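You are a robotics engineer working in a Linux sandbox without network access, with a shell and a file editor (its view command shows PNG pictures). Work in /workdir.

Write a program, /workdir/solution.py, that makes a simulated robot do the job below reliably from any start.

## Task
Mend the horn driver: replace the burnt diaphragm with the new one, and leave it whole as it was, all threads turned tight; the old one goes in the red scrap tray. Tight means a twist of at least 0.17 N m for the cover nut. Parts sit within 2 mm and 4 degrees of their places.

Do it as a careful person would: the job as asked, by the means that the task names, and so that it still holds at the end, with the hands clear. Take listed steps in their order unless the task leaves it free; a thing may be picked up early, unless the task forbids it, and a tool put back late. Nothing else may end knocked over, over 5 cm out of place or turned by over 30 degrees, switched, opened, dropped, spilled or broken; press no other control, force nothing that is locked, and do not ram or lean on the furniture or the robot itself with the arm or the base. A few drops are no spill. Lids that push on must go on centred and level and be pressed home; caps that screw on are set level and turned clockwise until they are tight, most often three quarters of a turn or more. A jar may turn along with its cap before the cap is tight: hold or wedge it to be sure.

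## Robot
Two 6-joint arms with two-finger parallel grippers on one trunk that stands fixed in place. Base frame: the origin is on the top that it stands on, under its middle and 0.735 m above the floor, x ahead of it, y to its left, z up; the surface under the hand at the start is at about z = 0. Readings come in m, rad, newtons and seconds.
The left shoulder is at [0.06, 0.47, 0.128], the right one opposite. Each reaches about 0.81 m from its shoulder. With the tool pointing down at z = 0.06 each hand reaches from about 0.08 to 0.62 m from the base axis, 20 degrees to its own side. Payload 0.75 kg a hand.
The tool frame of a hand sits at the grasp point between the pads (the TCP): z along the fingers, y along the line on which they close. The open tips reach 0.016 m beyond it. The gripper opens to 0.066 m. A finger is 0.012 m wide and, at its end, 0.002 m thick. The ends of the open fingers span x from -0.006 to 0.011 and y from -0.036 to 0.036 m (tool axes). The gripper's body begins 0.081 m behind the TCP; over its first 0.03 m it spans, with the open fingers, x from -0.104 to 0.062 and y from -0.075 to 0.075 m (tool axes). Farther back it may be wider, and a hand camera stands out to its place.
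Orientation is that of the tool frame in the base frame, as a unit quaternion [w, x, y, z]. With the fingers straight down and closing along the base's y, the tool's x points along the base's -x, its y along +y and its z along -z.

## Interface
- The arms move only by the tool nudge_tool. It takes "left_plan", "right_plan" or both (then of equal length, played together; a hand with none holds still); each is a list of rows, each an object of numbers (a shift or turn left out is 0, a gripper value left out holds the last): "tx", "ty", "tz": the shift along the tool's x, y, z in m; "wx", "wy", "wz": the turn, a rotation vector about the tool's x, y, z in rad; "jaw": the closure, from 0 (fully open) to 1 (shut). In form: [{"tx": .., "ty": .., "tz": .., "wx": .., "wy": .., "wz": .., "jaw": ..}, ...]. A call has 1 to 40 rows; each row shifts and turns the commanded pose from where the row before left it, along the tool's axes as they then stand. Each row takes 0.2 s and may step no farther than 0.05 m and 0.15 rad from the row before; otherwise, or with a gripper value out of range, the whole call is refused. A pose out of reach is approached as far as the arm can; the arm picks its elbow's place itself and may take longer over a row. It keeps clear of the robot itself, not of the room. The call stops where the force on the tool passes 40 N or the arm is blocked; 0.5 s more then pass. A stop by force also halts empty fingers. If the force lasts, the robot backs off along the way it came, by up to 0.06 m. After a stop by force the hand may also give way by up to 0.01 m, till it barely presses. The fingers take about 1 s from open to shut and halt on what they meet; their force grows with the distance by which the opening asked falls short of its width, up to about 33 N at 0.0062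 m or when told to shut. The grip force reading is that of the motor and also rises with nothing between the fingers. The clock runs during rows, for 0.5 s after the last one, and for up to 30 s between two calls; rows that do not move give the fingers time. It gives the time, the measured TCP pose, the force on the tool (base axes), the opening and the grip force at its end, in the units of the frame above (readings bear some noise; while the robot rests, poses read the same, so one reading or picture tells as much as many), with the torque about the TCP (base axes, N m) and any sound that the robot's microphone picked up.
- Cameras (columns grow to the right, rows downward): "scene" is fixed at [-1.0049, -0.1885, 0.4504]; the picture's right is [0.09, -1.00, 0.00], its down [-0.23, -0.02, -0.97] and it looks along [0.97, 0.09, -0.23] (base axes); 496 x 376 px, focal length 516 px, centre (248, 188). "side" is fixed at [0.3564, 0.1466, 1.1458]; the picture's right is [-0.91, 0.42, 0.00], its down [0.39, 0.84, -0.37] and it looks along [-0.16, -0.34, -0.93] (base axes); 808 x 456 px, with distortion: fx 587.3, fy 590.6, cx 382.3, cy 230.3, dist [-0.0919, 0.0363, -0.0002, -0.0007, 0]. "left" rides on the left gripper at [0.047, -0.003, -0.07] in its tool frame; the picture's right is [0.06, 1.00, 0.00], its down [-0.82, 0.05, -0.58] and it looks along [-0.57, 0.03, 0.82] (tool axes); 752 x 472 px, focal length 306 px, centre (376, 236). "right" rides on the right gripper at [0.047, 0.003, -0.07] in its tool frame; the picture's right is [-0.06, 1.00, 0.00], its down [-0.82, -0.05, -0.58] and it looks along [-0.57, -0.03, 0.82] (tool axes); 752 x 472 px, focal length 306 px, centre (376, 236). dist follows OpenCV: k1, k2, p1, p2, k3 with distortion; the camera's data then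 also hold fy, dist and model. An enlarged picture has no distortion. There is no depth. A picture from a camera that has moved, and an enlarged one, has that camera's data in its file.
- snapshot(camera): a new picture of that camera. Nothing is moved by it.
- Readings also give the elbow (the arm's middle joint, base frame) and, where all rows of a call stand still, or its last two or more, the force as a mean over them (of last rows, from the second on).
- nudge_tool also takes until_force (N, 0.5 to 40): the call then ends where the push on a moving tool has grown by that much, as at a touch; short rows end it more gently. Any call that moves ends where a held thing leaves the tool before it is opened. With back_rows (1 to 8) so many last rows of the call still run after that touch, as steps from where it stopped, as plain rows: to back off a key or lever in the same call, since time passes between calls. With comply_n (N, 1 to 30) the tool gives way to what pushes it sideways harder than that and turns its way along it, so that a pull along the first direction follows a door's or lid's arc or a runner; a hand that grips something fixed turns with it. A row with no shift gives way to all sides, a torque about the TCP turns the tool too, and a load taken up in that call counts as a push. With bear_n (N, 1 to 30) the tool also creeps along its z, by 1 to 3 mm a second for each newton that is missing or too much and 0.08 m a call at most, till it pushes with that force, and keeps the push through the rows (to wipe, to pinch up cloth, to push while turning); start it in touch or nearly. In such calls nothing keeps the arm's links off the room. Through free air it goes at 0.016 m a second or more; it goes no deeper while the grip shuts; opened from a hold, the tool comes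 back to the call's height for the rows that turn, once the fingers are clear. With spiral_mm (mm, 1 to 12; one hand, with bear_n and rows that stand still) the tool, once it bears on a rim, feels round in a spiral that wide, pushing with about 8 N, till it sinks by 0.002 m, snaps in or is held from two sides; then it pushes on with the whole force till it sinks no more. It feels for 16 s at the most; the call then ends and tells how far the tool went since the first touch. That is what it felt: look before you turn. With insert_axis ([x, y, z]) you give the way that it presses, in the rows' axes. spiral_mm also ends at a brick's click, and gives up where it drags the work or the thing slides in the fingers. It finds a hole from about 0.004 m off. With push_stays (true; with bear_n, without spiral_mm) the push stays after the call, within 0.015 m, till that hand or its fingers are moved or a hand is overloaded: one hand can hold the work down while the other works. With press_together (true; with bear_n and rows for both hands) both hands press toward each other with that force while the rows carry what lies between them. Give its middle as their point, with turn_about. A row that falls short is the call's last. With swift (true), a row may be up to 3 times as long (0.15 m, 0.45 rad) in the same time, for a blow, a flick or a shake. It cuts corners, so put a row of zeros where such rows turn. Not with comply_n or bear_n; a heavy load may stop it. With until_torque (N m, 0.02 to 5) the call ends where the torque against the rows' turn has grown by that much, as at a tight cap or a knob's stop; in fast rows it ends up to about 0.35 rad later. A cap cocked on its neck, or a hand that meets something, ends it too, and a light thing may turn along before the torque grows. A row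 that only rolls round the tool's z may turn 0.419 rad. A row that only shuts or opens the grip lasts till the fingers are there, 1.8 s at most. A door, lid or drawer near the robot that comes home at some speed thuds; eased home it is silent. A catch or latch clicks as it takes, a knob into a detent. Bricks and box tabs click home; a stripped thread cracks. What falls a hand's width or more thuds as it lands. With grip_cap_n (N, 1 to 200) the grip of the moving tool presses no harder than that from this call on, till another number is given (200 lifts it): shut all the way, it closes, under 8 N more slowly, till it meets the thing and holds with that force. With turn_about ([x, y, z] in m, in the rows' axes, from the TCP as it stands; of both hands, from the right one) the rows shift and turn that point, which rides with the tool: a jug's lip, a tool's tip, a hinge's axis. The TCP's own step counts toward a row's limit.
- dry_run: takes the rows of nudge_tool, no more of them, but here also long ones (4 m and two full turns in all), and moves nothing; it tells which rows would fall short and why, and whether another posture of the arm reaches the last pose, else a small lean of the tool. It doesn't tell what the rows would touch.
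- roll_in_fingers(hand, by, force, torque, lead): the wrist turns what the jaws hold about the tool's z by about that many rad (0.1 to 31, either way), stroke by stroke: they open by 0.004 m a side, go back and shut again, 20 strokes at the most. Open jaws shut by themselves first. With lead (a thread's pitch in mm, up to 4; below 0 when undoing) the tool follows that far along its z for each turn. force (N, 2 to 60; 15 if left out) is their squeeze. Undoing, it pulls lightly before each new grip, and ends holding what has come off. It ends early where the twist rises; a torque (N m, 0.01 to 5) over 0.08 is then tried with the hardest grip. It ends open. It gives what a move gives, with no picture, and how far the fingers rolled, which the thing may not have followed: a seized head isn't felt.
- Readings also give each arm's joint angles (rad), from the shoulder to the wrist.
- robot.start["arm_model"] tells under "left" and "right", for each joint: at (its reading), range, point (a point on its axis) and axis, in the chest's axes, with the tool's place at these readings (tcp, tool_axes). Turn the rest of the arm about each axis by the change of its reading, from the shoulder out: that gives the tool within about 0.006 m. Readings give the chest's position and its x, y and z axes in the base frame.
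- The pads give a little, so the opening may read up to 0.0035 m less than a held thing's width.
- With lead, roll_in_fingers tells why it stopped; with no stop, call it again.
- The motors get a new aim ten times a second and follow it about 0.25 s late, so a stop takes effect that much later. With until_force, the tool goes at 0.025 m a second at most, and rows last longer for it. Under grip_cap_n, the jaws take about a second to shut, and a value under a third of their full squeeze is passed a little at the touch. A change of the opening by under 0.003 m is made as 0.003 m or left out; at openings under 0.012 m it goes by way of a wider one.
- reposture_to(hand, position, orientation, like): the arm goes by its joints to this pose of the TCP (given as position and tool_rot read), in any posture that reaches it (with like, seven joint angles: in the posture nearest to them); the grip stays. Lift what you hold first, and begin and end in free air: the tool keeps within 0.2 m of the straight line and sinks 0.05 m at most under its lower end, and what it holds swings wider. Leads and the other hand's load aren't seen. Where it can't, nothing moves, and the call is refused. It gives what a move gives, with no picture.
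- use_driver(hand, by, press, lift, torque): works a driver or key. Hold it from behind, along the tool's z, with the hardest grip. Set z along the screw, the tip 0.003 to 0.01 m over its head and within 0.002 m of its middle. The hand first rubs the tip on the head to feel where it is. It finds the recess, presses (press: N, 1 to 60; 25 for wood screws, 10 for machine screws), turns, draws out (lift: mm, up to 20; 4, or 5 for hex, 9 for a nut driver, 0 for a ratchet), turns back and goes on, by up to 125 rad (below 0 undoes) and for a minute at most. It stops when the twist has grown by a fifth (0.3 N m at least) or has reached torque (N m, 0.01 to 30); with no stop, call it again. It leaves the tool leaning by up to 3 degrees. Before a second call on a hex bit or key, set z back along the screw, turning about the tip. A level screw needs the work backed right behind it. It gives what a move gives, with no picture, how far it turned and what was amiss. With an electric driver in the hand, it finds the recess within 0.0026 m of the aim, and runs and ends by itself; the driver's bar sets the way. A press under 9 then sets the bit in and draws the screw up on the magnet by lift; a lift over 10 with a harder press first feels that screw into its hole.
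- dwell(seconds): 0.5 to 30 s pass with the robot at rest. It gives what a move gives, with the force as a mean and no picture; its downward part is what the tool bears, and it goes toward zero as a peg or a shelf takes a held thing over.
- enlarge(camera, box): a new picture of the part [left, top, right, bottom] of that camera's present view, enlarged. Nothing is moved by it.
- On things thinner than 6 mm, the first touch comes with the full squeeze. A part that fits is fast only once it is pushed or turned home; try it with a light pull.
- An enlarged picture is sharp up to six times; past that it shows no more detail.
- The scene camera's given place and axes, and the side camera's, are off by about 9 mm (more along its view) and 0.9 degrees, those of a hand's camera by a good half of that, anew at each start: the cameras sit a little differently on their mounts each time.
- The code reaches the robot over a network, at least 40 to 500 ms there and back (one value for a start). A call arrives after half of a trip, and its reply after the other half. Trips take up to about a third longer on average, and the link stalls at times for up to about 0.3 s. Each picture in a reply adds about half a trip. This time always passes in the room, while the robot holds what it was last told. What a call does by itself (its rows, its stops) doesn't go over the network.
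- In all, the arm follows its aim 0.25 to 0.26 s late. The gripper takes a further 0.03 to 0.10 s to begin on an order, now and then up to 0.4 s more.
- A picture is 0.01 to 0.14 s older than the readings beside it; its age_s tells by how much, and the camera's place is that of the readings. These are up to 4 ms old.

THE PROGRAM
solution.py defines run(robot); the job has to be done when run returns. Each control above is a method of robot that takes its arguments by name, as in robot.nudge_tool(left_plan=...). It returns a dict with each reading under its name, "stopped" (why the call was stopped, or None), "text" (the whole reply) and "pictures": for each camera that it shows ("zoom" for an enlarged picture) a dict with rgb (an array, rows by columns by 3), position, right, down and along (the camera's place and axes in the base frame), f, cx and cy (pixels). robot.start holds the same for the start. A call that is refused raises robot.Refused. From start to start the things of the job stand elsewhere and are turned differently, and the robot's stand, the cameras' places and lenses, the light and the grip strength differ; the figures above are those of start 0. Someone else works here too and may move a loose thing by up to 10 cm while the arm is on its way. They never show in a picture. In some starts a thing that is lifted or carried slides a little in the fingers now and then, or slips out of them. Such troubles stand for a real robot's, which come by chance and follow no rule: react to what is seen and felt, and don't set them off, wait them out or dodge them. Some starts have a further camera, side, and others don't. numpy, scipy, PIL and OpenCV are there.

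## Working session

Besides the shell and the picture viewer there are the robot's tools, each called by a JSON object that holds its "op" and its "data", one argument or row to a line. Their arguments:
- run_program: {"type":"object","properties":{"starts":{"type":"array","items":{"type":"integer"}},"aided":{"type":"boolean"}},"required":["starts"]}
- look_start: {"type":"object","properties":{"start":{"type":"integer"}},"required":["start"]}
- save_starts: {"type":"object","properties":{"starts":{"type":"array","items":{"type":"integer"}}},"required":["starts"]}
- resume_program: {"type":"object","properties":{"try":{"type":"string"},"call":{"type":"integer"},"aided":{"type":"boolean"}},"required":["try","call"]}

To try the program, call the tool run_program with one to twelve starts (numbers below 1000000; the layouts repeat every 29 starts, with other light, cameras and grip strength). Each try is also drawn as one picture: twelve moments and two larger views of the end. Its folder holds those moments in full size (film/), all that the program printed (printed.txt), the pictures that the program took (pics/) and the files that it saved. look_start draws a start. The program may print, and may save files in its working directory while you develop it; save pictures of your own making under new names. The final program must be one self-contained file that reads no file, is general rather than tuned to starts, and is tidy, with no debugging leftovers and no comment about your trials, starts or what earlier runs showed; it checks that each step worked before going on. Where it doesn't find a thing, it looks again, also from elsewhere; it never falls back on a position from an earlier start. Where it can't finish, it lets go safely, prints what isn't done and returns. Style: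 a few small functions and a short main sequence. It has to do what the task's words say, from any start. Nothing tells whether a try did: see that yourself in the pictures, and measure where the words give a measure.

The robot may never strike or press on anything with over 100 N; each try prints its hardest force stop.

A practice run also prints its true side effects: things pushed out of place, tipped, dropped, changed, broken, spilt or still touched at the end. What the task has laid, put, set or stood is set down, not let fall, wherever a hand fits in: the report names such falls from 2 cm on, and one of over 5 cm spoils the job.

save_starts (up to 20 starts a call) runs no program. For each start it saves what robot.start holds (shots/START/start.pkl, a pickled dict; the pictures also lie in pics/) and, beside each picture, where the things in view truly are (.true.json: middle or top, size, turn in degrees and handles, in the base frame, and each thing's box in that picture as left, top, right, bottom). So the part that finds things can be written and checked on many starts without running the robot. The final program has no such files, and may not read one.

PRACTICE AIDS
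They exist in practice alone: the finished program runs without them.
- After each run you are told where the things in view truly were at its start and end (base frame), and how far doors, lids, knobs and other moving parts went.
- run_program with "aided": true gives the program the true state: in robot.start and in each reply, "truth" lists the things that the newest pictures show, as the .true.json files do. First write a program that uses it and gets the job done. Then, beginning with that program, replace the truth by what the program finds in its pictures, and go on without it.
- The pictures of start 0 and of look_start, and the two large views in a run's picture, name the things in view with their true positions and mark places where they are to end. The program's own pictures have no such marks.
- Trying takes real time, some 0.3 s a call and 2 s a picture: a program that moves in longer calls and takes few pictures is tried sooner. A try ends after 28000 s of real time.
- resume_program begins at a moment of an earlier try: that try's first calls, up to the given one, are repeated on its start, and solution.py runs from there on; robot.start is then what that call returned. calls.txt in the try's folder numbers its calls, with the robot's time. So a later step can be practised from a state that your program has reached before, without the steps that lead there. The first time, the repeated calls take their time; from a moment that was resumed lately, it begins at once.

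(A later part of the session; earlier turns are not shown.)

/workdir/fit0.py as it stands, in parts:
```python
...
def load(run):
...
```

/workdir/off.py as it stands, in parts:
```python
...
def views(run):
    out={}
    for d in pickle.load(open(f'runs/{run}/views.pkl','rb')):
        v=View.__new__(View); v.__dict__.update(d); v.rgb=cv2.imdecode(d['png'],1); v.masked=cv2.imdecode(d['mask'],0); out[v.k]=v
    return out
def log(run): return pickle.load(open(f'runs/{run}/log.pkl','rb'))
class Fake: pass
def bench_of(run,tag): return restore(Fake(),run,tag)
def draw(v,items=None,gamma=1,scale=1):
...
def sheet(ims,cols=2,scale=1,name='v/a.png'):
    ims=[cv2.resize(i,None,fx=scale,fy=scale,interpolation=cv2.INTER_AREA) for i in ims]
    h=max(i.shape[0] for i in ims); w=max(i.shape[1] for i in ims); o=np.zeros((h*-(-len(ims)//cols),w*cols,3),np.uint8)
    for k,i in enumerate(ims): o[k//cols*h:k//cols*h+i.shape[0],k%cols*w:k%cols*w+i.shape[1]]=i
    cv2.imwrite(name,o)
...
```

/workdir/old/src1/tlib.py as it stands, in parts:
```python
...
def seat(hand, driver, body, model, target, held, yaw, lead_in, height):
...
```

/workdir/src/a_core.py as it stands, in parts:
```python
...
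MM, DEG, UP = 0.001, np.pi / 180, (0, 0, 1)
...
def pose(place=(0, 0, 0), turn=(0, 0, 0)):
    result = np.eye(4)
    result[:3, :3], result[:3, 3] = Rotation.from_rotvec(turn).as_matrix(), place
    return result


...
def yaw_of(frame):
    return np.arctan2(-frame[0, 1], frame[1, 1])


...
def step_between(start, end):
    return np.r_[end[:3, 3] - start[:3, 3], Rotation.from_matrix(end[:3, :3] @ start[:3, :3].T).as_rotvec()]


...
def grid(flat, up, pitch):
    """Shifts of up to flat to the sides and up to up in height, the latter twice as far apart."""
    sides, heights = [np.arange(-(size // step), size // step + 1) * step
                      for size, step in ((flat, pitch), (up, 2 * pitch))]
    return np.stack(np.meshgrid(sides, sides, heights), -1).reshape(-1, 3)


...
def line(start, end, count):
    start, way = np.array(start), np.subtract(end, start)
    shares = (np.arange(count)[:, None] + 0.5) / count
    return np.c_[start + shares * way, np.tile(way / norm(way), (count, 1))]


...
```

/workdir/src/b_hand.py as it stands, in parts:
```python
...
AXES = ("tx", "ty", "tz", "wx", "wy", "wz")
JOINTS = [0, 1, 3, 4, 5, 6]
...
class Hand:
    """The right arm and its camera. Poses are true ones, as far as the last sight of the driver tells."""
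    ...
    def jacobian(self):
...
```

```bash
cd /workdir && grep -v "sight_driver" runs/017_start4/trace.txt | sed -n '/grip first nut/,/CHECKPOINT 1/p' | cut -c1-170 | head -50; echo ......; sed -n '/===== 6/,$p' runs/017_start4/trace.txt | cut -c1-190 | head -50
```

```text
74 grip first nut t 191.1 [118.36 -47.48  92.63] yaw -74 F [-0.7, 0.9, 1.1] gap 0.0222 err [-1.24  1.22  2.53] mm [2.06 1.   0.33] deg
    77 check_grasp NUT 4 0.94 [-0.81  0.84 -9.49] mm [ 6.18  0.1  -5.5 ] deg at [113.23 -49.59  82.22]
77 unscrew first nut t 194.6 [115.54 -50.58 112.22] yaw -15 F [-0.6, 0.6, -3.3] gap 0.0231 err [-1.26  1.12  2.52] mm [2.2  1.25 0.42] deg
  ! 78 stopped in row 1 (right hand): the held thing left the tool; the commanded pose is now the measured one ['stopped in row 1 (right hand): the held thing left the to
78 travel RAISED Slipped('the part slipped out') t 196.6 [115.44 -50.28 113.32] yaw -15 F [0.3, 0.3, -0.3] gap 0.0 err [-1.26  1.12  2.52] mm [2.2  1.25 0.42] deg
the part slipped out; looking for it
    81 spot NUT 6 0.3 [  6.76 -11.6  -15.53] mm [ 1.02 -3.1  -1.97] deg at [ 239.81 -154.37  -15.53]
    81 spot NUT 6 0.28 [-0.67  1.29 -1.22] mm [1.78 0.88 5.89] deg at [  22.38 -178.99   -1.22]
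    81 spot NUT 6 0.31 [ 0.34 -5.77  2.77] mm [ 0.09  2.02 -2.38] deg at [135.89 146.46   2.77]
84 travel  t 207.5 [ 66.94 -99.78 182.92] yaw 45 F [-0.8, -4.9, -2.5] gap 0.066 err [-1.26  1.12  2.52] mm [2.2  1.25 0.42] deg
    85 spot NUT 6 0.3 [-2.1  -3.46  3.38] mm [ 0.94 -0.43 -1.95] deg at [136.79 -21.61   3.38]
    85 spot NUT 6 0.34 [ 0.18 -2.96 -1.93] mm [-0.06  0.34  6.  ] deg at [ 219.07 -228.6    -1.93]
    85 spot NUT 6 0.19 [-5.8   2.59 15.14] mm [ 0.09 -0.35 -4.12] deg at [ 143.08 -148.06   15.14]
87 travel  t 214.1 [ 134.99 -115.25  181.47] yaw 105 F [-0.6, -6.0, -1.9] gap 0.066 err [-1.81  0.25  2.07] mm [2.07 1.85 0.4 ] deg
    88 spot NUT 6 0.98 [-2.08  0.29 -1.84] mm [-0.21  0.19  0.12] deg at [ -63.46 -122.6    -1.84]
88 find first nut t 214.1 [ 136.11 -115.39  181.32] yaw 105 F [-0.6, -6.0, -1.9] gap 0.066 err [-0.69  0.11  1.92] mm [2.11 1.37 0.59] deg
88 recover first nut t 214.1 [ 136.11 -115.39  181.32] yaw 105 F [-0.6, -6.0, -1.9] gap 0.066 err [-0.69  0.11  1.92] mm [2.11 1.37 0.59] deg
94 travel  t 230.3 [ -62.49 -124.89   58.02] yaw -99 F [1.7, -5.6, -1.0] gap 0.036 err [-0.69  0.11  1.92] mm [2.11 1.37 0.59] deg
    95 sees NUT 15 1.0 [ 4.12  1.15 -1.24] mm [ 0.23 -0.22  0.61] deg at [ -59.35 -121.45   -1.24]
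    99 sees NUT 5 1.0 [-0.28 -0.32 -0.24] mm [ 0.25 -0.19  0.46] deg at [ -59.63 -121.77   -1.49]
    102 sees NUT 4 1.0 [-0.07 -0.2   0.33] mm [0.03 0.03 0.16] deg at [ -59.7  -121.96   -1.16]
102 reach_for first nut t 236.8 [ -59.99 -121.49   17.72] yaw -99 F [-0.5, 0.7, 1.7] gap 0.036 err [-0.69  0.11  1.92] mm [2.11 1.37 0.59] deg
103 grip first nut t 238.2 [ -60.69 -122.19   17.62] yaw -98 F [0.2, 1.6, 5.4] gap 0.0237 err [-0.69  0.11  1.92] mm [2.11 1.37 0.59] deg
    105 check_grasp NUT 4 1.0 [-0.9  -0.13  0.1 ] mm [-0.05 -0.3   1.82] deg at [ -60.81 -122.     16.74]
106 travel  t 241.7 [ -64.29 -125.09   48.52] yaw -98 F [0.4, 0.5, -3.6] gap 0.0237 err [-0.69  0.11  1.92] mm [2.11 1.37 0.59] deg
    108 check_grasp NUT 4 1.0 [-0.   -0.04 -0.05] mm [-0.06 -0.01 -0.67] deg at [ -66.55 -124.2     8.69]
110 release  t 246.1 [ -63.69 -124.89   17.32] yaw -97 F [0.0, 1.7, 1.4] gap 0.0357 err [-0.69  0.11  1.92] mm [2.11 1.37 0.59] deg
    112 sees NUT 6 1.0 [ 0.42  0.97 -0.69] mm [ 0.06 -0.4  -0.43] deg at [ -64.36 -124.1    -1.6 ]
112 set_down  t 248.1 [ -65.19 -122.49   58.12] yaw -97 F [0.2, 0.9, -2.9] gap 0.0357 err [-0.69  0.11  1.92] mm [2.11 1.37 0.59] deg
CHECKPOINT 1 112
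......
===== 6 put the cover on
256 travel  t 628.8 [  94.48 -287.76   67.62] yaw -45 F [0.4, 1.0, 2.3] gap 0.0654 err [-0.72  1.44  2.62] mm [2.54 1.19 0.31] deg
    257 sees COVER 15 0.95 [-0.2   0.9   1.19] mm [ 0.22  0.44 -0.52] deg at [  95.02 -284.25    3.09]
    261 sees COVER 5 0.93 [-0.56 -0.92 -1.48] mm [0.14 0.07 0.37] deg at [  94.46 -285.16    1.62]
    265 sees COVER 4 0.91 [-0.06 -1.   -0.48] mm [-0.34  0.11 -0.01] deg at [  94.4  -286.16    1.13]
265 reach_for cover t 674.6 [  94.28 -285.36   27.22] yaw -45 F [-0.1, -0.6, -1.2] gap 0.0654 err [-0.72  1.44  2.62] mm [2.54 1.19 0.31] deg
266 grip cover t 677.0 [  94.38 -283.86   27.92] yaw -45 F [0.1, -1.2, 1.3] gap 0.057 err [-0.72  1.44  2.62] mm [2.54 1.19 0.31] deg
    268 check_grasp COVER 4 0.88 [0.53 1.65 0.46] mm [0.03 0.01 0.12] deg at [  95.34 -285.63   20.51]
271 travel  t 685.8 [150.48 -76.66 114.22] yaw -45 F [-0.5, 0.5, 1.9] gap 0.057 err [-0.72  1.44  2.62] mm [2.54 1.19 0.31] deg
    272 check_grasp COVER 4 0.95 [-0.22  0.28  0.32] mm [0.34 0.23 0.07] deg at [150.78 -77.13  88.22]
    274 check_grasp COVER 4 0.96 [ 0.01  0.   -0.02] mm [ 0.01 -0.01  0.02] deg at [152.59 -76.15  75.22]
    276 check_grasp COVER 4 0.93 [ 0.53 -0.88  4.4 ] mm [-1.08  0.31  0.19] deg at [153.18 -73.42  73.77]
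    278 check_grasp COVER 4 0.9 [ 0.07 -0.14  0.21] mm [-0.21 -0.01 -0.1 ] deg at [152.81 -71.77  85.67]
    280 check_grasp COVER 4 0.91 [ 0.08  0.   -0.07] mm [ 0.06 -0.11  0.07] deg at [150.34 -75.09  76.4 ]
    282 check_grasp COVER 4 0.93 [ 0.36 -0.38  1.58] mm [-0.69 -1.07  0.09] deg at [149.76 -75.18  73.27]
    284 check_grasp COVER 4 0.88 [ 0.22 -0.26  0.81] mm [-0.86 -0.91 -0.03] deg at [149.85 -74.67  73.46]
    287 check_grasp COVER 4 0.44 [-1.23 -0.08  3.62] mm [-3.63 -2.14  2.6 ] deg at [148.47 -71.67  83.36]
    287 check_grasp COVER 12 0.22 [ 5.94 -5.91  1.78] mm [0.42 0.85 0.86] deg at [155.64 -77.51  81.52]
    287 check_grasp COVER 12 0.53 [ 2.56 -2.95  1.52] mm [2.05 3.72 2.04] deg at [152.25 -74.54  81.25]
    287 check_grasp COVER 12 0.87 [ 1.5  -1.92  1.75] mm [-1.42 -0.11  2.3 ] deg at [151.2  -73.52  81.48]
    287 check_grasp COVER 12 0.43 [-1.08  1.06  3.94] mm [-1.73 -2.38  1.65] deg at [148.62 -70.54  83.67]
    287 check_grasp COVER 12 0.29 [-0.08 -0.19  4.12] mm [ 2.47 -0.05 -0.76] deg at [149.62 -71.78  83.86]
    287 check_grasp COVER 12 0.3 [-0.45  1.17  1.14] mm [-0.53 -3.15 -0.16] deg at [149.25 -70.42  80.87]
    287 check_grasp COVER 12 0.22 [-3.32  2.96  2.5 ] mm [-4.83 -4.1  -1.06] deg at [146.38 -68.64  82.24]
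    289 check_grasp COVER 4 0.89 [0.02 0.08 0.02] mm [ 0.18 -0.09  0.11] deg at [150.16 -74.49  78.68]
    291 check_grasp COVER 4 0.88 [ 0.28 -0.84  0.71] mm [-2.02 -0.03  0.93] deg at [150.54 -72.13  73.86]
    293 check_grasp COVER 4 0.84 [ 0.04 -0.06  0.09] mm [-0.18  0.01  0.12] deg at [151.7  -68.87  87.49]
    295 check_grasp COVER 4 0.86 [-0.    0.01  0.01] mm [ 0.03 -0.02 -0.01] deg at [150.52 -74.19  79.93]
    297 check_grasp COVER 4 0.53 [ 0.03 -0.13  0.53] mm [-3.74 -4.12 -0.46] deg at [149.84 -73.54  68.02]
    297 check_grasp COVER 12 0.45 [ 4.93 -4.15  0.32] mm [3.94 1.36 0.21] deg at [154.75 -77.56  67.81]
    297 check_grasp COVER 12 0.42 [ 3.84 -2.77  0.51] mm [ 1.44 -1.45  0.74] deg at [153.65 -76.18  68.  ]
    297 check_grasp COVER 12 0.85 [ 1.16 -1.2   0.32] mm [-0.63 -0.98  0.29] deg at [150.97 -74.62  67.81]
    297 check_grasp COVER 12 0.55 [ 0.57 -0.63  0.41] mm [-4.91 -5.36 -0.28] deg at [150.38 -74.04  67.9 ]
    297 check_grasp COVER 12 0.16 [-4.89  3.88  2.71] mm [-1.21  0.7  -1.39] deg at [144.92 -69.53  70.2 ]
    297 check_grasp COVER 12 0.29 [ 0.46 -0.84 -7.83] mm [-5.33  1.23 -0.77] deg at [150.28 -74.25  59.66]
    297 check_grasp COVER 12 0.28 [ 0.57 -0.09 -8.01] mm [-6.82 -3.51 -1.43] deg at [150.38 -73.5   59.49]
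    299 check_grasp COVER 4 0.38 [-1.96  1.7   3.22] mm [-0.89  0.77 -0.59] deg at [146.05 -71.49  70.05]
    299 check_grasp COVER 12 0.34 [ 4.46 -6.09  4.16] mm [-1.97  1.23 -0.69] deg at [152.47 -79.27  70.99]
    299 check_grasp COVER 12 0.48 [ 4.   -3.65  1.49] mm [-0.97 -2.48 -0.39] deg at [152.02 -76.84  68.32]
    299 check_grasp COVER 12 0.88 [ 1.2  -1.2   0.45] mm [-0.55 -0.79  0.41] deg at [149.21 -74.39  67.28]
    299 check_grasp COVER 12 0.38 [-1.97  1.69  3.22] mm [-0.91  0.79 -0.59] deg at [146.05 -71.49  70.05]
    299 check_grasp COVER 12 0.29 [-3.9   5.35  4.53] mm [ 4.08 -2.23 -0.93] deg at [144.11 -67.84  71.37]
    299 check_grasp COVER 12 0.21 [-5.56  4.43  5.09] mm [-3.27 -4.34  0.94] deg at [142.45 -68.76  71.92]
    299 check_grasp COVER 12 0.19 [-10.86  10.66   2.26] mm [ 2.57  0.19 -0.44] deg at [137.15 -62.53  69.09]
    302 check_grasp COVER 4 0.43 [-0.4   0.86 -0.37] mm [-0.55 -0.66  0.56] deg at [147.5  -71.09  87.74]
    302 check_grasp COVER 12 0.31 [ 4.59 -5.46  4.85] mm [ 0.93  3.78 -1.42] deg at [152.49 -77.41  92.96]
    302 check_grasp COVER 12 0.56 [ 2.56 -3.08  0.96] mm [0.96 3.13 0.17] deg at [150.45 -75.03  89.06]
    302 check_grasp COVER 12 0.92 [ 1.48 -1.85  0.25] mm [-1.61  0.35  0.38] deg at [149.37 -73.8   88.36]
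    302 check_grasp COVER 12 0.43 [-0.39  0.85 -0.37] mm [-0.56 -0.67  0.56] deg at [147.5  -71.09  87.74]
    302 check_grasp COVER 12 0.42 [-3.17  4.49  0.72] mm [3.06 0.41 0.16] deg at [144.72 -67.46  88.83]
```

View /workdir/runs/017_start4/film.png

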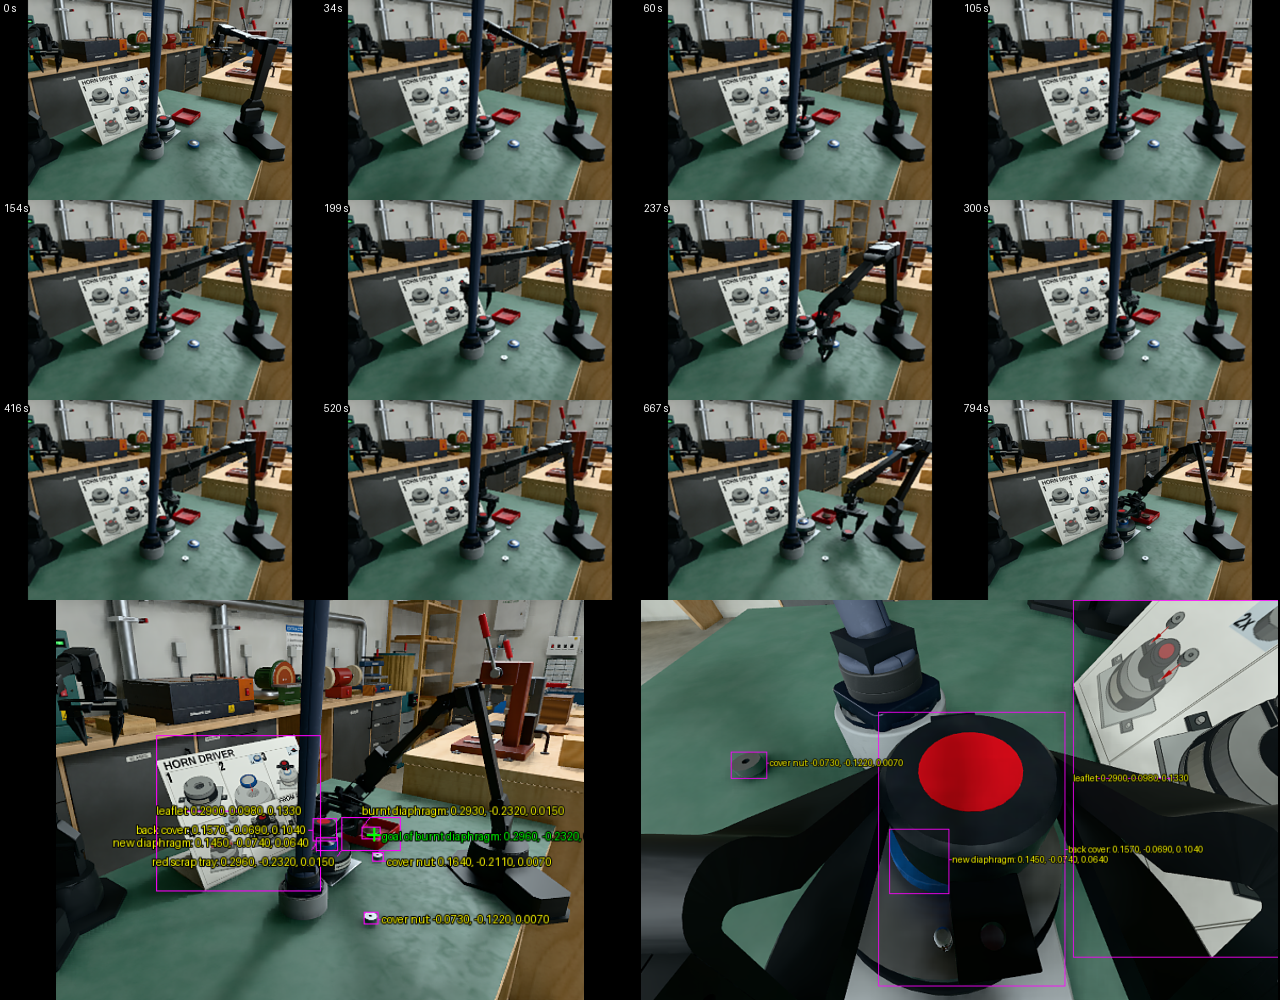

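```bash
cd /workdir && grep "gauge first\|gauge second" runs/017_start4/trace.txt | awk '{printf "%s ", $6} END {print ""}'; python3 - <<'EOF'
exec(open('off.py').read())
V=views('017_start4'); ks=[k for k in sorted(V) if k>=272][:6]
b=bench_of('017_start4',5); print(b.cover.seat[:3,3]*1e3, b.driver.place[:3,3]*1e3, yaw_of(b.driver.place)/DEG)
sheet([draw(V[k])[:400,100:650] for k in ks],3)
L=log('017_start4')
for k in range(268,286):
    n,kw,r=L[k]
    if n=='nudge_tool':
        P=kw['right_plan']; print(k,len(P),np.array([P[0].get(a,0) for a in AXES])*1e3, np.array([sum(p.get(a,0) for p in P[1:]) for a in AXES])*1e3, np.array(r['right_position'])*1e3, r['right_ft_force'])
    else: print(k, [(t['name'][:6],t.get('centre'),t['yaw']) for t in r.get('truth',[]) if 'back' in t['name']])
EOF
```

```text
0.22 0.37 1.2 1.81 2.38 2.79 3.82 4.31 4.95 5.6 5.89 0.44 0.63 1.24 1.62 2.03 2.89 3.43 4.06 4.87 5.34 5.78 6.03 
[149.77 -76.82  60.18] [149.66 -76.76   0.  ] -44.50989858802503
268 [('back c', [0.089, -0.282, 0.032], -46.0)]
269 5 [-0.81 -0.38  0.95  2.62 -2.59 -1.7 ] [ -3.82  -1.58 -78.08   0.     0.     0.  ] [  95.1 -286.9  120.2] [0.8, 0.8, -4.0]
270 10 [  0.05   1.94   4.59   6.23 -13.    -2.63] [108.47 186.66 -13.15  -0.63  -0.24 -10.34] [147.9 -77.6 120.5] [-1.5, -5.0, -2.1]
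271 2 [-0.7  -2.81  6.    8.94 -2.96  3.31] [-0.96  1.58  8.65 -7.97 13.74  9.4 ] [151.2 -78.1 111.6] [-0.5, 0.5, 1.9]
272 [('back c', [0.146, -0.075, 0.1], -45.0)]
273 6 [-0.27  0.56  4.07  6.58 -9.56 -3.02] [ 1.24 -0.07  9.01 -7.72 -4.56 -0.98] [153.3 -76.9  99.6] [0.5, 1.4, 1.3]
274 [('back c', [0.148, -0.073, 0.089], -45.0)]
275 10 [ 0.78 -0.27  4.46 12.22 -2.58  0.61] [ 2.33 -2.61 16.46 -5.6   8.18 -3.58] [152.9 -74.2  93.3] [1.5, -2.1, 23.3]
276 [('back c', [0.148, -0.071, 0.087], -45.0)]
277 5 [  0.73   8.59 -22.42 -37.91  21.22   3.33] [ -0.22   0.61 -14.22   0.     0.     0.  ] [152.6 -72.1 104.8] [0.5, -0.7, -3.9]
278 [('back c', [0.149, -0.069, 0.1], -45.0)]
279 7 [ 0.4  -1.77  2.19  4.26 -5.6  -1.43] [ -0.82  -6.22   8.36 -14.14   8.6   -1.55] [149.6 -75.5  94.8] [1.6, 7.9, -1.4]
280 [('back c', [0.145, -0.073, 0.089], -45.0)]
281 10 [-0.86  0.3   8.25 19.8  -8.03  3.96] [-0.5  -1.09 16.38 -6.14  5.78  1.3 ] [149.  -75.8  91. ] [-2.4, -5.5, 22.1]
282 [('back c', [0.145, -0.072, 0.087], -44.0)]
283 9 [  1.16   0.97 -12.53 -20.37  13.14  -6.78] [-1.39 -1.63 15.33 26.38  9.55  1.7 ] [149.  -75.7  90.1] [-1.9, -6.9, 21.5]
284 [('back c', [0.145, -0.072, 0.087], -44.0)]
285 9 [  1.56   1.53 -14.44 -23.84  12.93  -8.17] [-1.67 -1.79 15.28 26.02  9.17  8.06] [148.9 -74.9  82.3] [0.1, -1.7, 13.1]
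```

View /workdir/v/a.png

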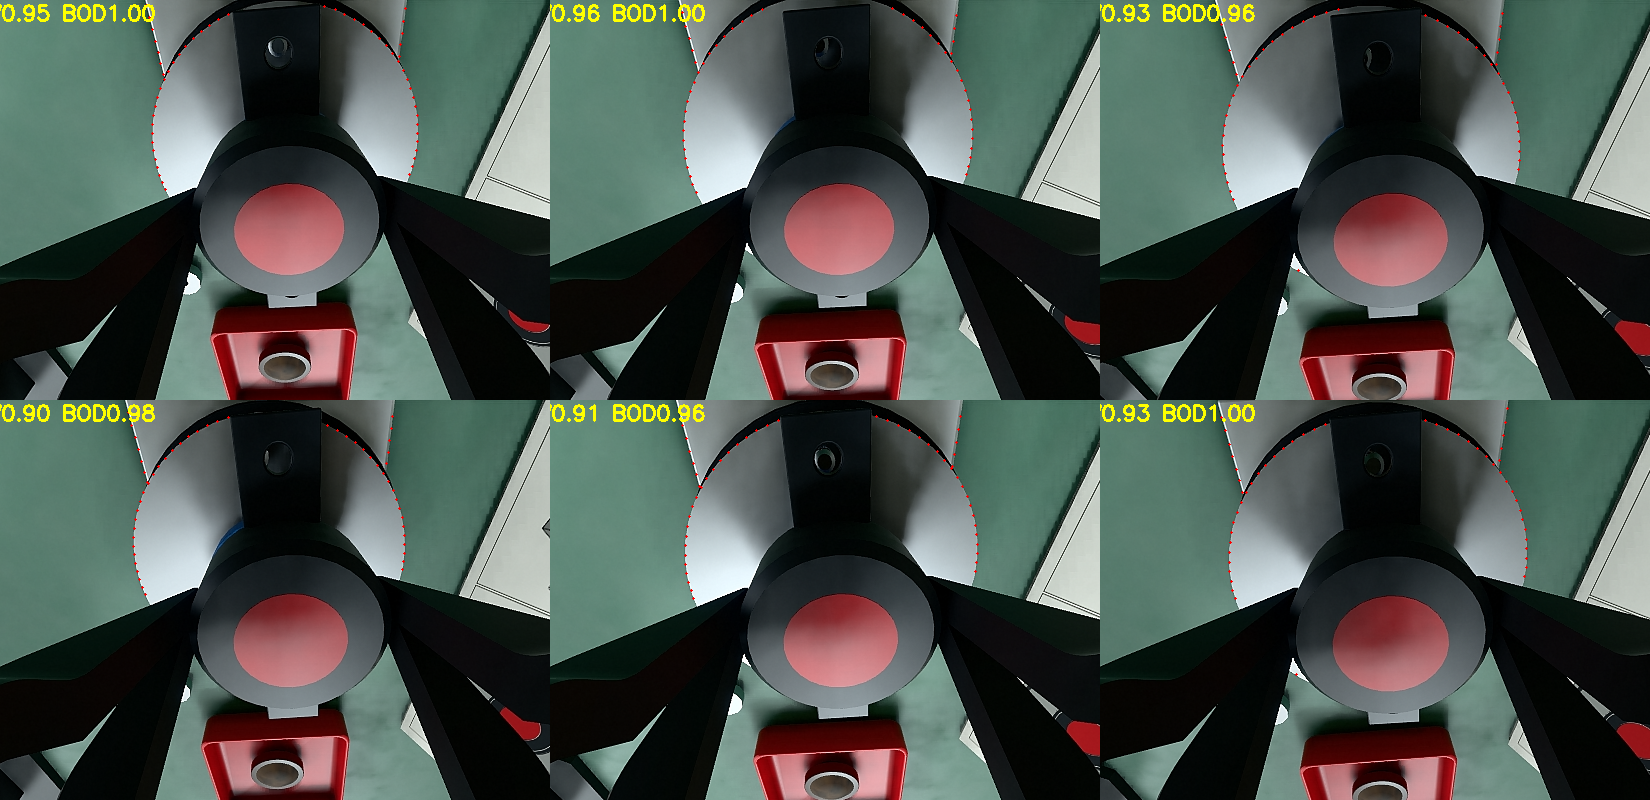

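```bash
cd /workdir && grep -h -A2 "spiral" runs/01[012]*/printed.txt | cut -c1-420 | head -12; cat > jl.py <<'EOF'
exec(open('off.py').read())
def series(run):
    L=log(run); f=Fake(); f.start=pickle.load(open(sorted(glob.glob(f'runs/{run}/ck_*.pkl'))[0],'rb'))['start']; h=Hand(f); cmd=h.reading; out=[]; prev=h.reading; q0=np.array(h.reply['right_joint angles'])[JOINTS]
    for k,(n,kw,r) in enumerate(L):
        if n!='nudge_tool': continue
        h.reply=r; c0=cmd
        for row in kw['right_plan']:
            s=[row.get(a,0) for a in AXES]; cmd=cmd@pose(s[:3],s[3:])
        if r['stopped']: cmd=h.reading
        J=h.jacobian(); e=np.linalg.solve(J,step_between(h.reading,cmd)); tau=-J.T@np.r_[r['right_ft_force'],r['right_ft_torque']]
        q=np.array(r['right_joint angles'])[JOINTS]
        out.append(dict(k=k,e=e,tau=tau,dq=q-q0,q=q,F=r['right_ft_force'],z=r['right_position'][2],rows=kw['right_plan'],J=J,dx=step_between(prev,h.reading),dc=np.linalg.solve(J,step_between(c0,cmd)),stopped=r['stopped'])); q0=q; prev=h.reading
    return out
EOF
python3 - <<'EOF'
exec(open('/workdir/jl.py').read())
import matplotlib; matplotlib.use('Agg'); import matplotlib.pyplot as plt
runs=['016_start0','016_start26','017_start4','016_start7']
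fig,ax=plt.subplots(len(runs),6,figsize=(20,12))
for i,run in enumerate(runs):
    S=series(run); S=[s for s in S if not any('jaw' in r for r in s['rows']) and abs(s['F'][2])<12]
    for j in range(6):
        dq=np.array([s['dq'][j] for s in S]); ax[i,j].scatter([s['e'][j]*1e3 for s in S],[s['tau'][j] for s in S],c=np.where(dq>0.002,'r',np.where(dq<-0.002,'b','g')),s=10); ax[i,j].set_title(f'{run} j{j}'); ax[i,j].grid()
plt.tight_layout(); plt.savefig('v/a.png',dpi=80)
EOF
```

```text
399 spiral t 708.5 [ 165.05 -109.37   84.31] F [0.7, 2.7, -1.9] T [0.09, -0.12, -0.03] gap 0.0 26.1 w 1.358 stopped in row 5 (right hand): it sank and bears again, or is held from two sides; the commanded pose is now the measured one ['the right tool went since the first touch: [-0.0045, 0.0024, -0.0096]', 'stops so far: 1, the hardest at 40 N', 'stopped in row 5 (right hand): it sank and bears again, or is held from
400 held 0.0 [-19.68   1.45  17.77] axis [7.83 2.16]
   at [-3.02  2.6  -7.79] [-19.68   1.45  17.77]
--
408 spiral t 724.9 [ 148.09 -105.31   48.36] F [-0.2, 1.7, -1.7] T [-0.08, -0.06, 0.01] gap 0.0 25.1 w 1.396 stopped in row 5 (right hand): it sank and bears again, or is held from two sides; the commanded pose is now the measured one ['the right tool went since the first touch: [-0.008, 0.003, -0.0194]', 'stops so far: 1, the hardest at 40 N', 'stopped in row 5 (right hand): it sank and bears again, or is held from 
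409 held 0.0 [-17.55   1.22  20.1 ] axis [7.89 1.99]
   at [-21.71   7.06 -44.89] [-17.55   1.22  20.1 ]Traceback (most recent call last):
  File "<stdin>", line 2, in <module>
ModuleNotFoundError: No module named 'matplotlib'
```

View /workdir/v/a.png

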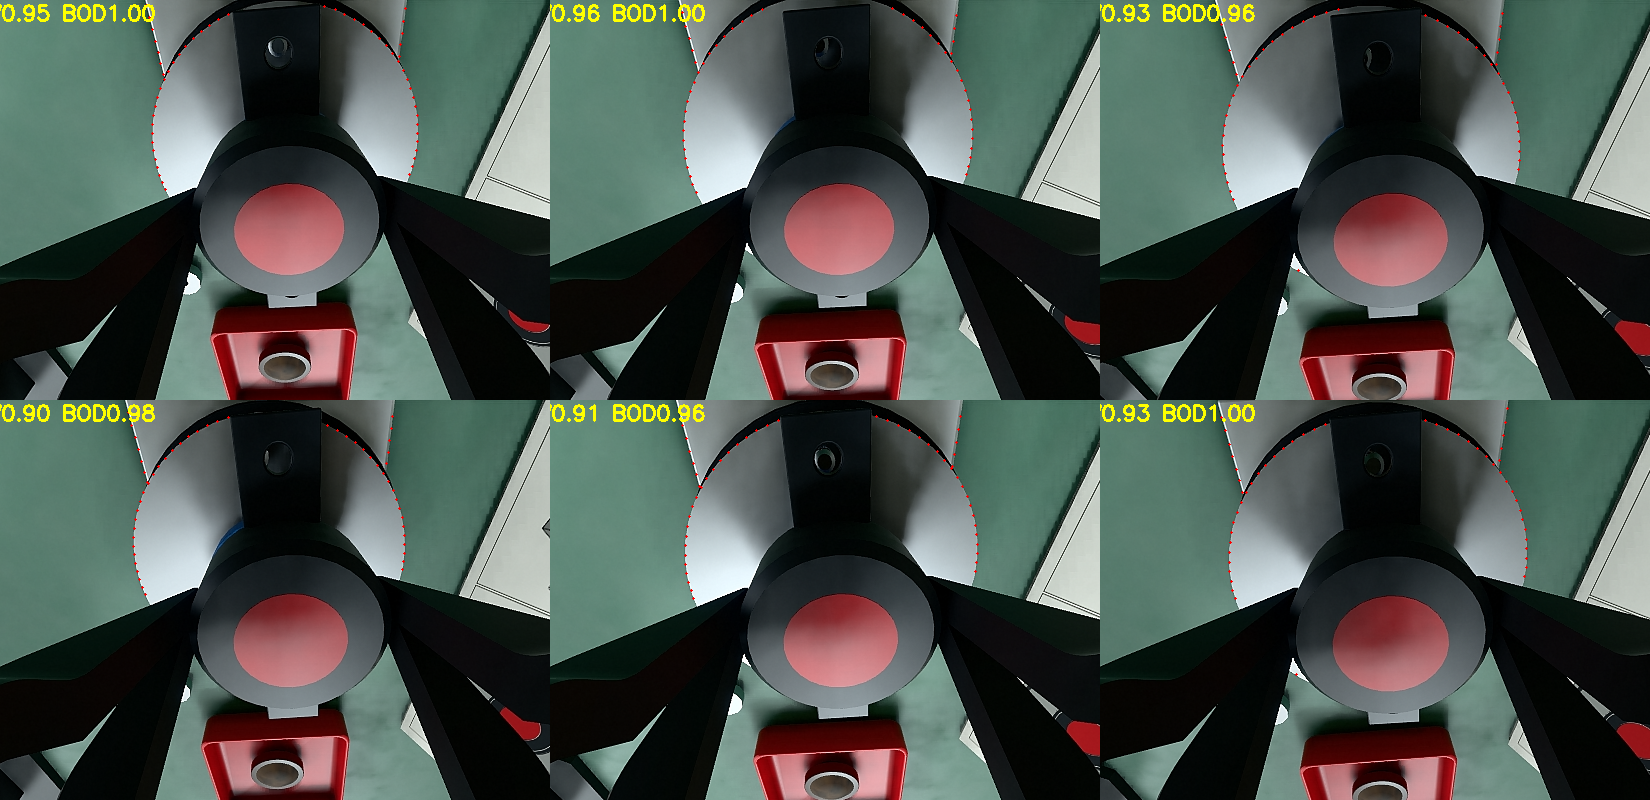

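```bash
cd /workdir && cat >> jl.py <<'EOF'
def plot(x,y,c=None,title='',w=300,h=240,xl=None,yl=None):
    im=np.full((h,w,3),255,np.uint8); x=np.array(x,float); y=np.array(y,float)
    xl=xl or np.percentile(x,[1,99])+np.array([-1,1])*0.1*np.ptp(np.percentile(x,[1,99])); yl=yl or np.percentile(y,[1,99])+np.array([-1,1])*0.1*np.ptp(np.percentile(y,[1,99]))
    X=lambda v:int((v-xl[0])/(xl[1]-xl[0]+1e-12)*(w-1)); Y=lambda v:int((1-(v-yl[0])/(yl[1]-yl[0]+1e-12))*(h-1))
    for lim,ax in ((xl,0),(yl,1)):
        st=10**np.floor(np.log10((lim[1]-lim[0])/2.5+1e-12)); st*=2 if (lim[1]-lim[0])/st>10 else 1; st*=2.5 if (lim[1]-lim[0])/st>10 else 1
        for t in np.arange(np.ceil(lim[0]/st)*st,lim[1],st):
            col=(120,)*3 if abs(t)<st/100 else (225,)*3
            if ax==0: cv2.line(im,(X(t),0),(X(t),h),col); cv2.putText(im,f'{t:.3g}' if abs(t)>st/100 else '0',(X(t)-8,h-3),0,.33,(0,0,0))
            else: cv2.line(im,(0,Y(t)),(w,Y(t)),col); cv2.putText(im,f'{t:.3g}' if abs(t)>st/100 else '0',(1,Y(t)+3),0,.33,(0,0,0))
    C={'r':(0,0,220),'b':(220,0,0),'g':(0,160,0),'k':(0,0,0)}
    for k,(a,b) in enumerate(zip(x,y)): cv2.circle(im,(X(a),Y(b)),2,C[c[k] if c is not None else 'k'],-1)
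    cv2.putText(im,title,(30,12),0,.42,(0,0,0)); cv2.rectangle(im,(0,0),(w-1,h-1),(0,0,0)); return im
EOF
python3 - <<'EOF'
exec(open('/workdir/jl.py').read())
runs=['016_start0','016_start26','017_start4','016_start7']; ims=[]
for i,run in enumerate(runs):
    S=series(run); S=[s for s in S if not any('jaw' in r for r in s['rows']) and abs(s['F'][2])<12]
    st=[s['k'] for s in series(run) if s['stopped']]; print(run,st)
    for j in range(6):
        dq=np.array([s['dq'][j] for s in S]); ims.append(plot([s['e'][j]*1e3 for s in S],[s['tau'][j] for s in S],np.where(dq>0.002,'r',np.where(dq<-0.002,'b','g')),f'{run} j{j}'))
sheet(ims,6)
EOF
```

```text
016_start0 [359]
016_start26 []
017_start4 [78, 322, 326]
016_start7 []
```

View /workdir/v/a.png

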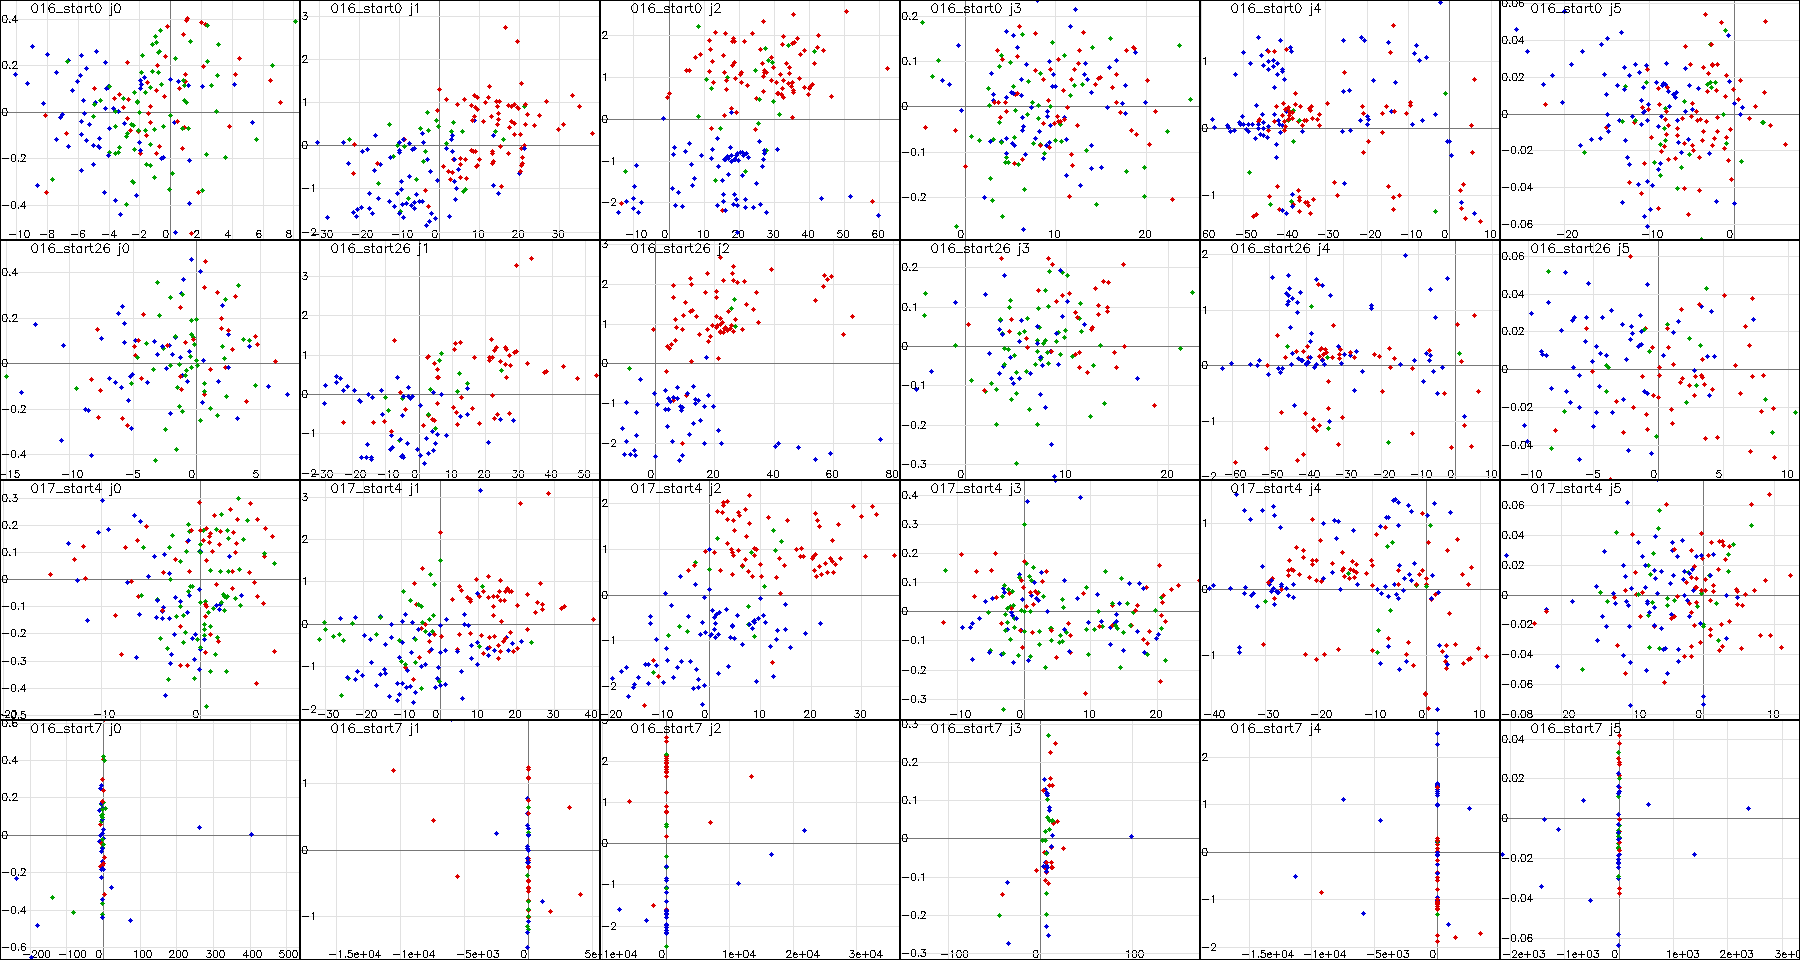

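```bash
cd /workdir && python3 - <<'EOF'
exec(open('/workdir/jl.py').read())
np.set_printoptions(precision=1,suppress=True,linewidth=200,formatter={'float':lambda v:f'{v:6.1f}'})
S=series('017_start4')
for s in S:
    if 236<=s['k']<=286: print(s['k'],f"{len(s['rows']):2d}",'dc',s['dc']*1e3,'dq',np.linalg.solve(s['J'],s['dx'])*1e3,'e',s['e']*1e3,'Fz',s['F'][2])
print(S[-30]['J'].round(3)*1e3); print(S[-30]['q']*1e3)
EOF
```

```text
236  2 dc [   5.1  -20.3  -12.4   -7.3    9.9    5.6] dq [   6.8   -3.1   -3.2  -12.6   14.4   11.2] e [   3.3    5.6    8.9    3.5  -29.2   -2.7] Fz -4.4
238  1 dc [   0.0   -0.0   -0.0    0.0    0.0   -0.0] dq [   1.9   -2.3   -0.7    1.2   -0.8   -1.5] e [   1.4    7.9    9.6    2.3  -28.4   -1.1] Fz 1.2
239  6 dc [   0.5  -47.9  -33.2    3.6   80.9   -5.0] dq [   0.4  -40.9  -33.7    0.2   78.5   -3.1] e [   1.5   -0.4   11.1    5.7  -25.7   -2.9] Fz -4.2
241  5 dc [  -1.0  -99.5 -174.3    1.6  275.9   -8.8] dq [   2.6  -92.4 -183.5    0.1  275.5   -0.9] e [  -2.1  -10.6   21.9    6.6  -23.7   -9.1] Fz -3.2
242 12 dc [-252.6  413.8 -570.4   55.9  124.0 1241.0] dq [-252.4  385.1 -554.7   63.3  117.6 1229.5] e [  -3.6   16.5   12.5   -0.3  -22.5   -0.4] Fz -1.2
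243  2 dc [  32.1  -20.7   29.1  -70.5  -27.0   51.5] dq [  26.5    0.9   13.0  -63.1  -16.9   48.7] e [   1.8   -4.8   28.3   -7.9  -32.7    3.7] Fz 1.2
244  3 dc [  -3.0   47.9   40.9   -7.7  -74.7    2.1] dq [   0.3   35.1   31.3   -9.1  -66.9    4.4] e [  -1.4    9.5   36.4   -6.8  -40.4    2.2] Fz 2.8
246  7 dc [   5.4   18.5   18.7   -9.2  -24.3    4.8] dq [   3.5   14.6   28.5  -14.7  -38.3   12.1] e [   0.5   15.5   24.3   -1.6  -26.1   -4.0] Fz 2.2
248  6 dc [  -3.6   13.9   22.3    5.1  -33.9   -4.7] dq [  -1.8    9.4   14.9    3.9  -25.0   -4.6] e [  -1.2   20.9   30.7   -0.4  -34.8   -4.2] Fz 7.9
250  1 dc [   0.0   -0.0   -0.0    0.0    0.0   -0.0] dq [  -1.0   -0.2    0.3    2.1   -0.5   -1.8] e [  -0.2   21.2   30.4   -2.4  -34.3   -2.6] Fz -1.1
251  6 dc [  -1.5  -46.8  -66.0    0.2   84.2   -2.4] dq [  -1.4  -20.1  -41.9    0.3   72.1   -3.0] e [  -0.3   -8.5    9.9   -2.5  -22.9   -2.0] Fz -3.2
253  1 dc [   0.0   -0.0   -0.0    0.0    0.0   -0.0] dq [   0.6   -1.5   -6.1   -0.3    5.6    0.5] e [  -0.9   -7.0   16.0   -2.2  -28.5   -2.6] Fz -2.3
254  2 dc [  -0.7  -22.0  -49.1   -0.6   72.3   -1.9] dq [   0.5  -19.7  -42.3   -1.2   64.3   -0.6] e [  -2.1   -9.9    9.6   -1.5  -20.4   -4.1] Fz -3.8
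255 10 dc [  99.6 -814.9  583.0    0.6  243.9  102.7] dq [  90.7 -833.7  563.0   -2.1  247.9   94.8] e [   5.1    6.5   24.2    0.4  -16.6    2.3] Fz 0.4
256  5 dc [  10.1  160.6  117.6   -8.7 -245.3   16.2] dq [  19.0  144.8  114.0   -9.9 -227.9   28.2] e [  -3.7   31.9   23.9    1.8  -39.6   -9.5] Fz 2.3
258  5 dc [  -6.1   68.7   37.5    4.8 -104.0   -6.6] dq [  -5.4   80.2   37.3    4.6 -117.2   -9.6] e [  -4.4   26.7   20.5    2.0  -29.2   -6.7] Fz 2.5
259  2 dc [  -0.7  -19.0  -16.2   -0.3   10.6    5.9] dq [  -3.9   -5.1   -6.2    3.7    6.4   -4.5] e [  -1.3   12.3   10.7   -1.9  -24.6    3.5] Fz -3.9
260  2 dc [   4.2   -1.0   -0.5   -5.4    4.9    5.6] dq [   3.0   -3.0   -3.2   -6.1    9.8   10.9] e [  -0.0   14.3   13.4   -1.3  -29.5   -1.7] Fz -3.8
262  5 dc [   1.9   87.0   46.7    2.3 -108.7    5.5] dq [   5.7   72.0   37.0    3.5 -106.0    4.2] e [  -3.9   32.5   21.6   -2.6  -33.8   -0.2] Fz 2.7
263  2 dc [  -4.4  -21.9  -14.4   -4.9   10.8   -5.7] dq [  -2.1   -7.9   -0.2   -8.9    5.8    5.6] e [  -6.1   18.0    7.7    1.0  -28.6  -11.0] Fz -4.0
264  2 dc [  -1.2    5.2   -1.3    6.0   -6.1   -7.6] dq [  -1.3   -0.8   -1.5    6.4   -3.2   -8.3] e [  -6.0   24.0    7.9    1.0  -31.4  -10.7] Fz -1.2
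266  1 dc [   0.0   -0.0   -0.0    0.0    0.0   -0.0] dq [  -0.8    1.1   -4.4    2.0    0.8   -2.2] e [  -5.2   22.7   12.3   -0.9  -32.0   -8.5] Fz 1.3
267  6 dc [   2.1  -62.4  -39.5    4.0   99.0   -6.0] dq [  -1.8  -55.6  -34.1    1.0   94.0   -6.7] e [  -1.3   12.8    8.6    2.2  -25.5   -7.9] Fz -5.3
269  5 dc [  -2.8 -107.7 -199.4    2.2  310.5  -13.9] dq [   3.5 -106.5 -195.7    1.0  302.7   -2.8] e [  -7.6    4.6    8.4    3.4  -14.1  -18.4] Fz -4.0
270 10 dc [ -21.6  695.4 -988.1   -6.5  303.6  -43.4] dq [ -20.7  683.5 -980.6   -3.5  302.8  -50.1] e [  -4.5   15.3   -1.0    0.6   -9.9   -7.6] Fz -2.1
271  2 dc [  -7.7    3.5   45.7    9.1  -54.4    3.8] dq [ -12.5    5.2   23.4    8.6  -36.5   -3.5] e [   0.3   14.0   20.6    1.3  -27.6   -0.5] Fz 1.9
273  6 dc [   6.4   20.0   17.9  -13.3  -30.9    7.7] dq [   0.2   21.2   12.0  -10.3  -29.3    6.6] e [   6.5   14.0   24.9   -1.8  -28.8    1.0] Fz 1.3
275 10 dc [   4.3   20.9   44.4    8.2  -62.5    0.9] dq [   0.8   -1.1   23.8    2.9  -49.7    2.7] e [  10.1   36.8   44.5    3.4  -41.5   -1.0] Fz 23.3
277  5 dc [  -6.9  -37.6  -74.1   -1.9   68.0   -6.7] dq [   1.7    1.1  -42.1    0.7   53.1   -3.8] e [   1.5   -5.0   16.0    0.7  -27.0   -3.7] Fz -3.9
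279  7 dc [  10.1  -14.9   59.7   -3.5  -54.4    9.8] dq [   5.2   -5.0   43.1    0.1  -46.2    4.0] e [   6.4  -14.4   32.2   -2.9  -35.2    2.2] Fz -1.4
281 10 dc [  -6.4   33.6   39.8    5.0  -60.9   -0.6] dq [   1.3  -15.9   37.2   -0.7  -53.8    0.9] e [  -1.3   35.7   34.4    2.6  -42.5    0.8] Fz 22.1
283  9 dc [ -10.7   -1.9   12.9   24.9  -18.1  -25.6] dq [ -10.3   -4.4    9.5   23.0  -15.1  -25.8] e [  -1.6   38.5   37.4    4.5  -45.4   -0.3] Fz 21.5
285  9 dc [  -9.6   -4.4    9.9   22.6  -15.0  -19.4] dq [  -9.0    9.8   14.4   21.9  -29.3  -14.9] e [  -2.2   26.0   30.9    5.5  -30.7   -6.7] Fz 13.1
286  5 dc [   5.1  -47.1  -53.9   -5.9   52.7    3.8] dq [  -0.9  -12.4  -32.3    3.8   42.2   -3.7] e [   3.8  -11.1   12.0   -4.4  -20.5    1.0] Fz -4.7
[[-392.0   -4.0  -63.0 -188.0  -41.0   -0.0]
 [  91.0  -16.0 -289.0   39.0 -195.0   -0.0]
 [   0.0 -402.0 -276.0   -5.0    8.0    0.0]
 [   0.0 -977.0 -977.0  202.0 -978.0   16.0]
 [   0.0  213.0  213.0  926.0  205.0  -45.0]
 [1000.0    0.0    0.0 -320.0  -25.0 -999.0]]
[1356.0  229.0 1667.0  -26.0 1286.0 2145.0]
```

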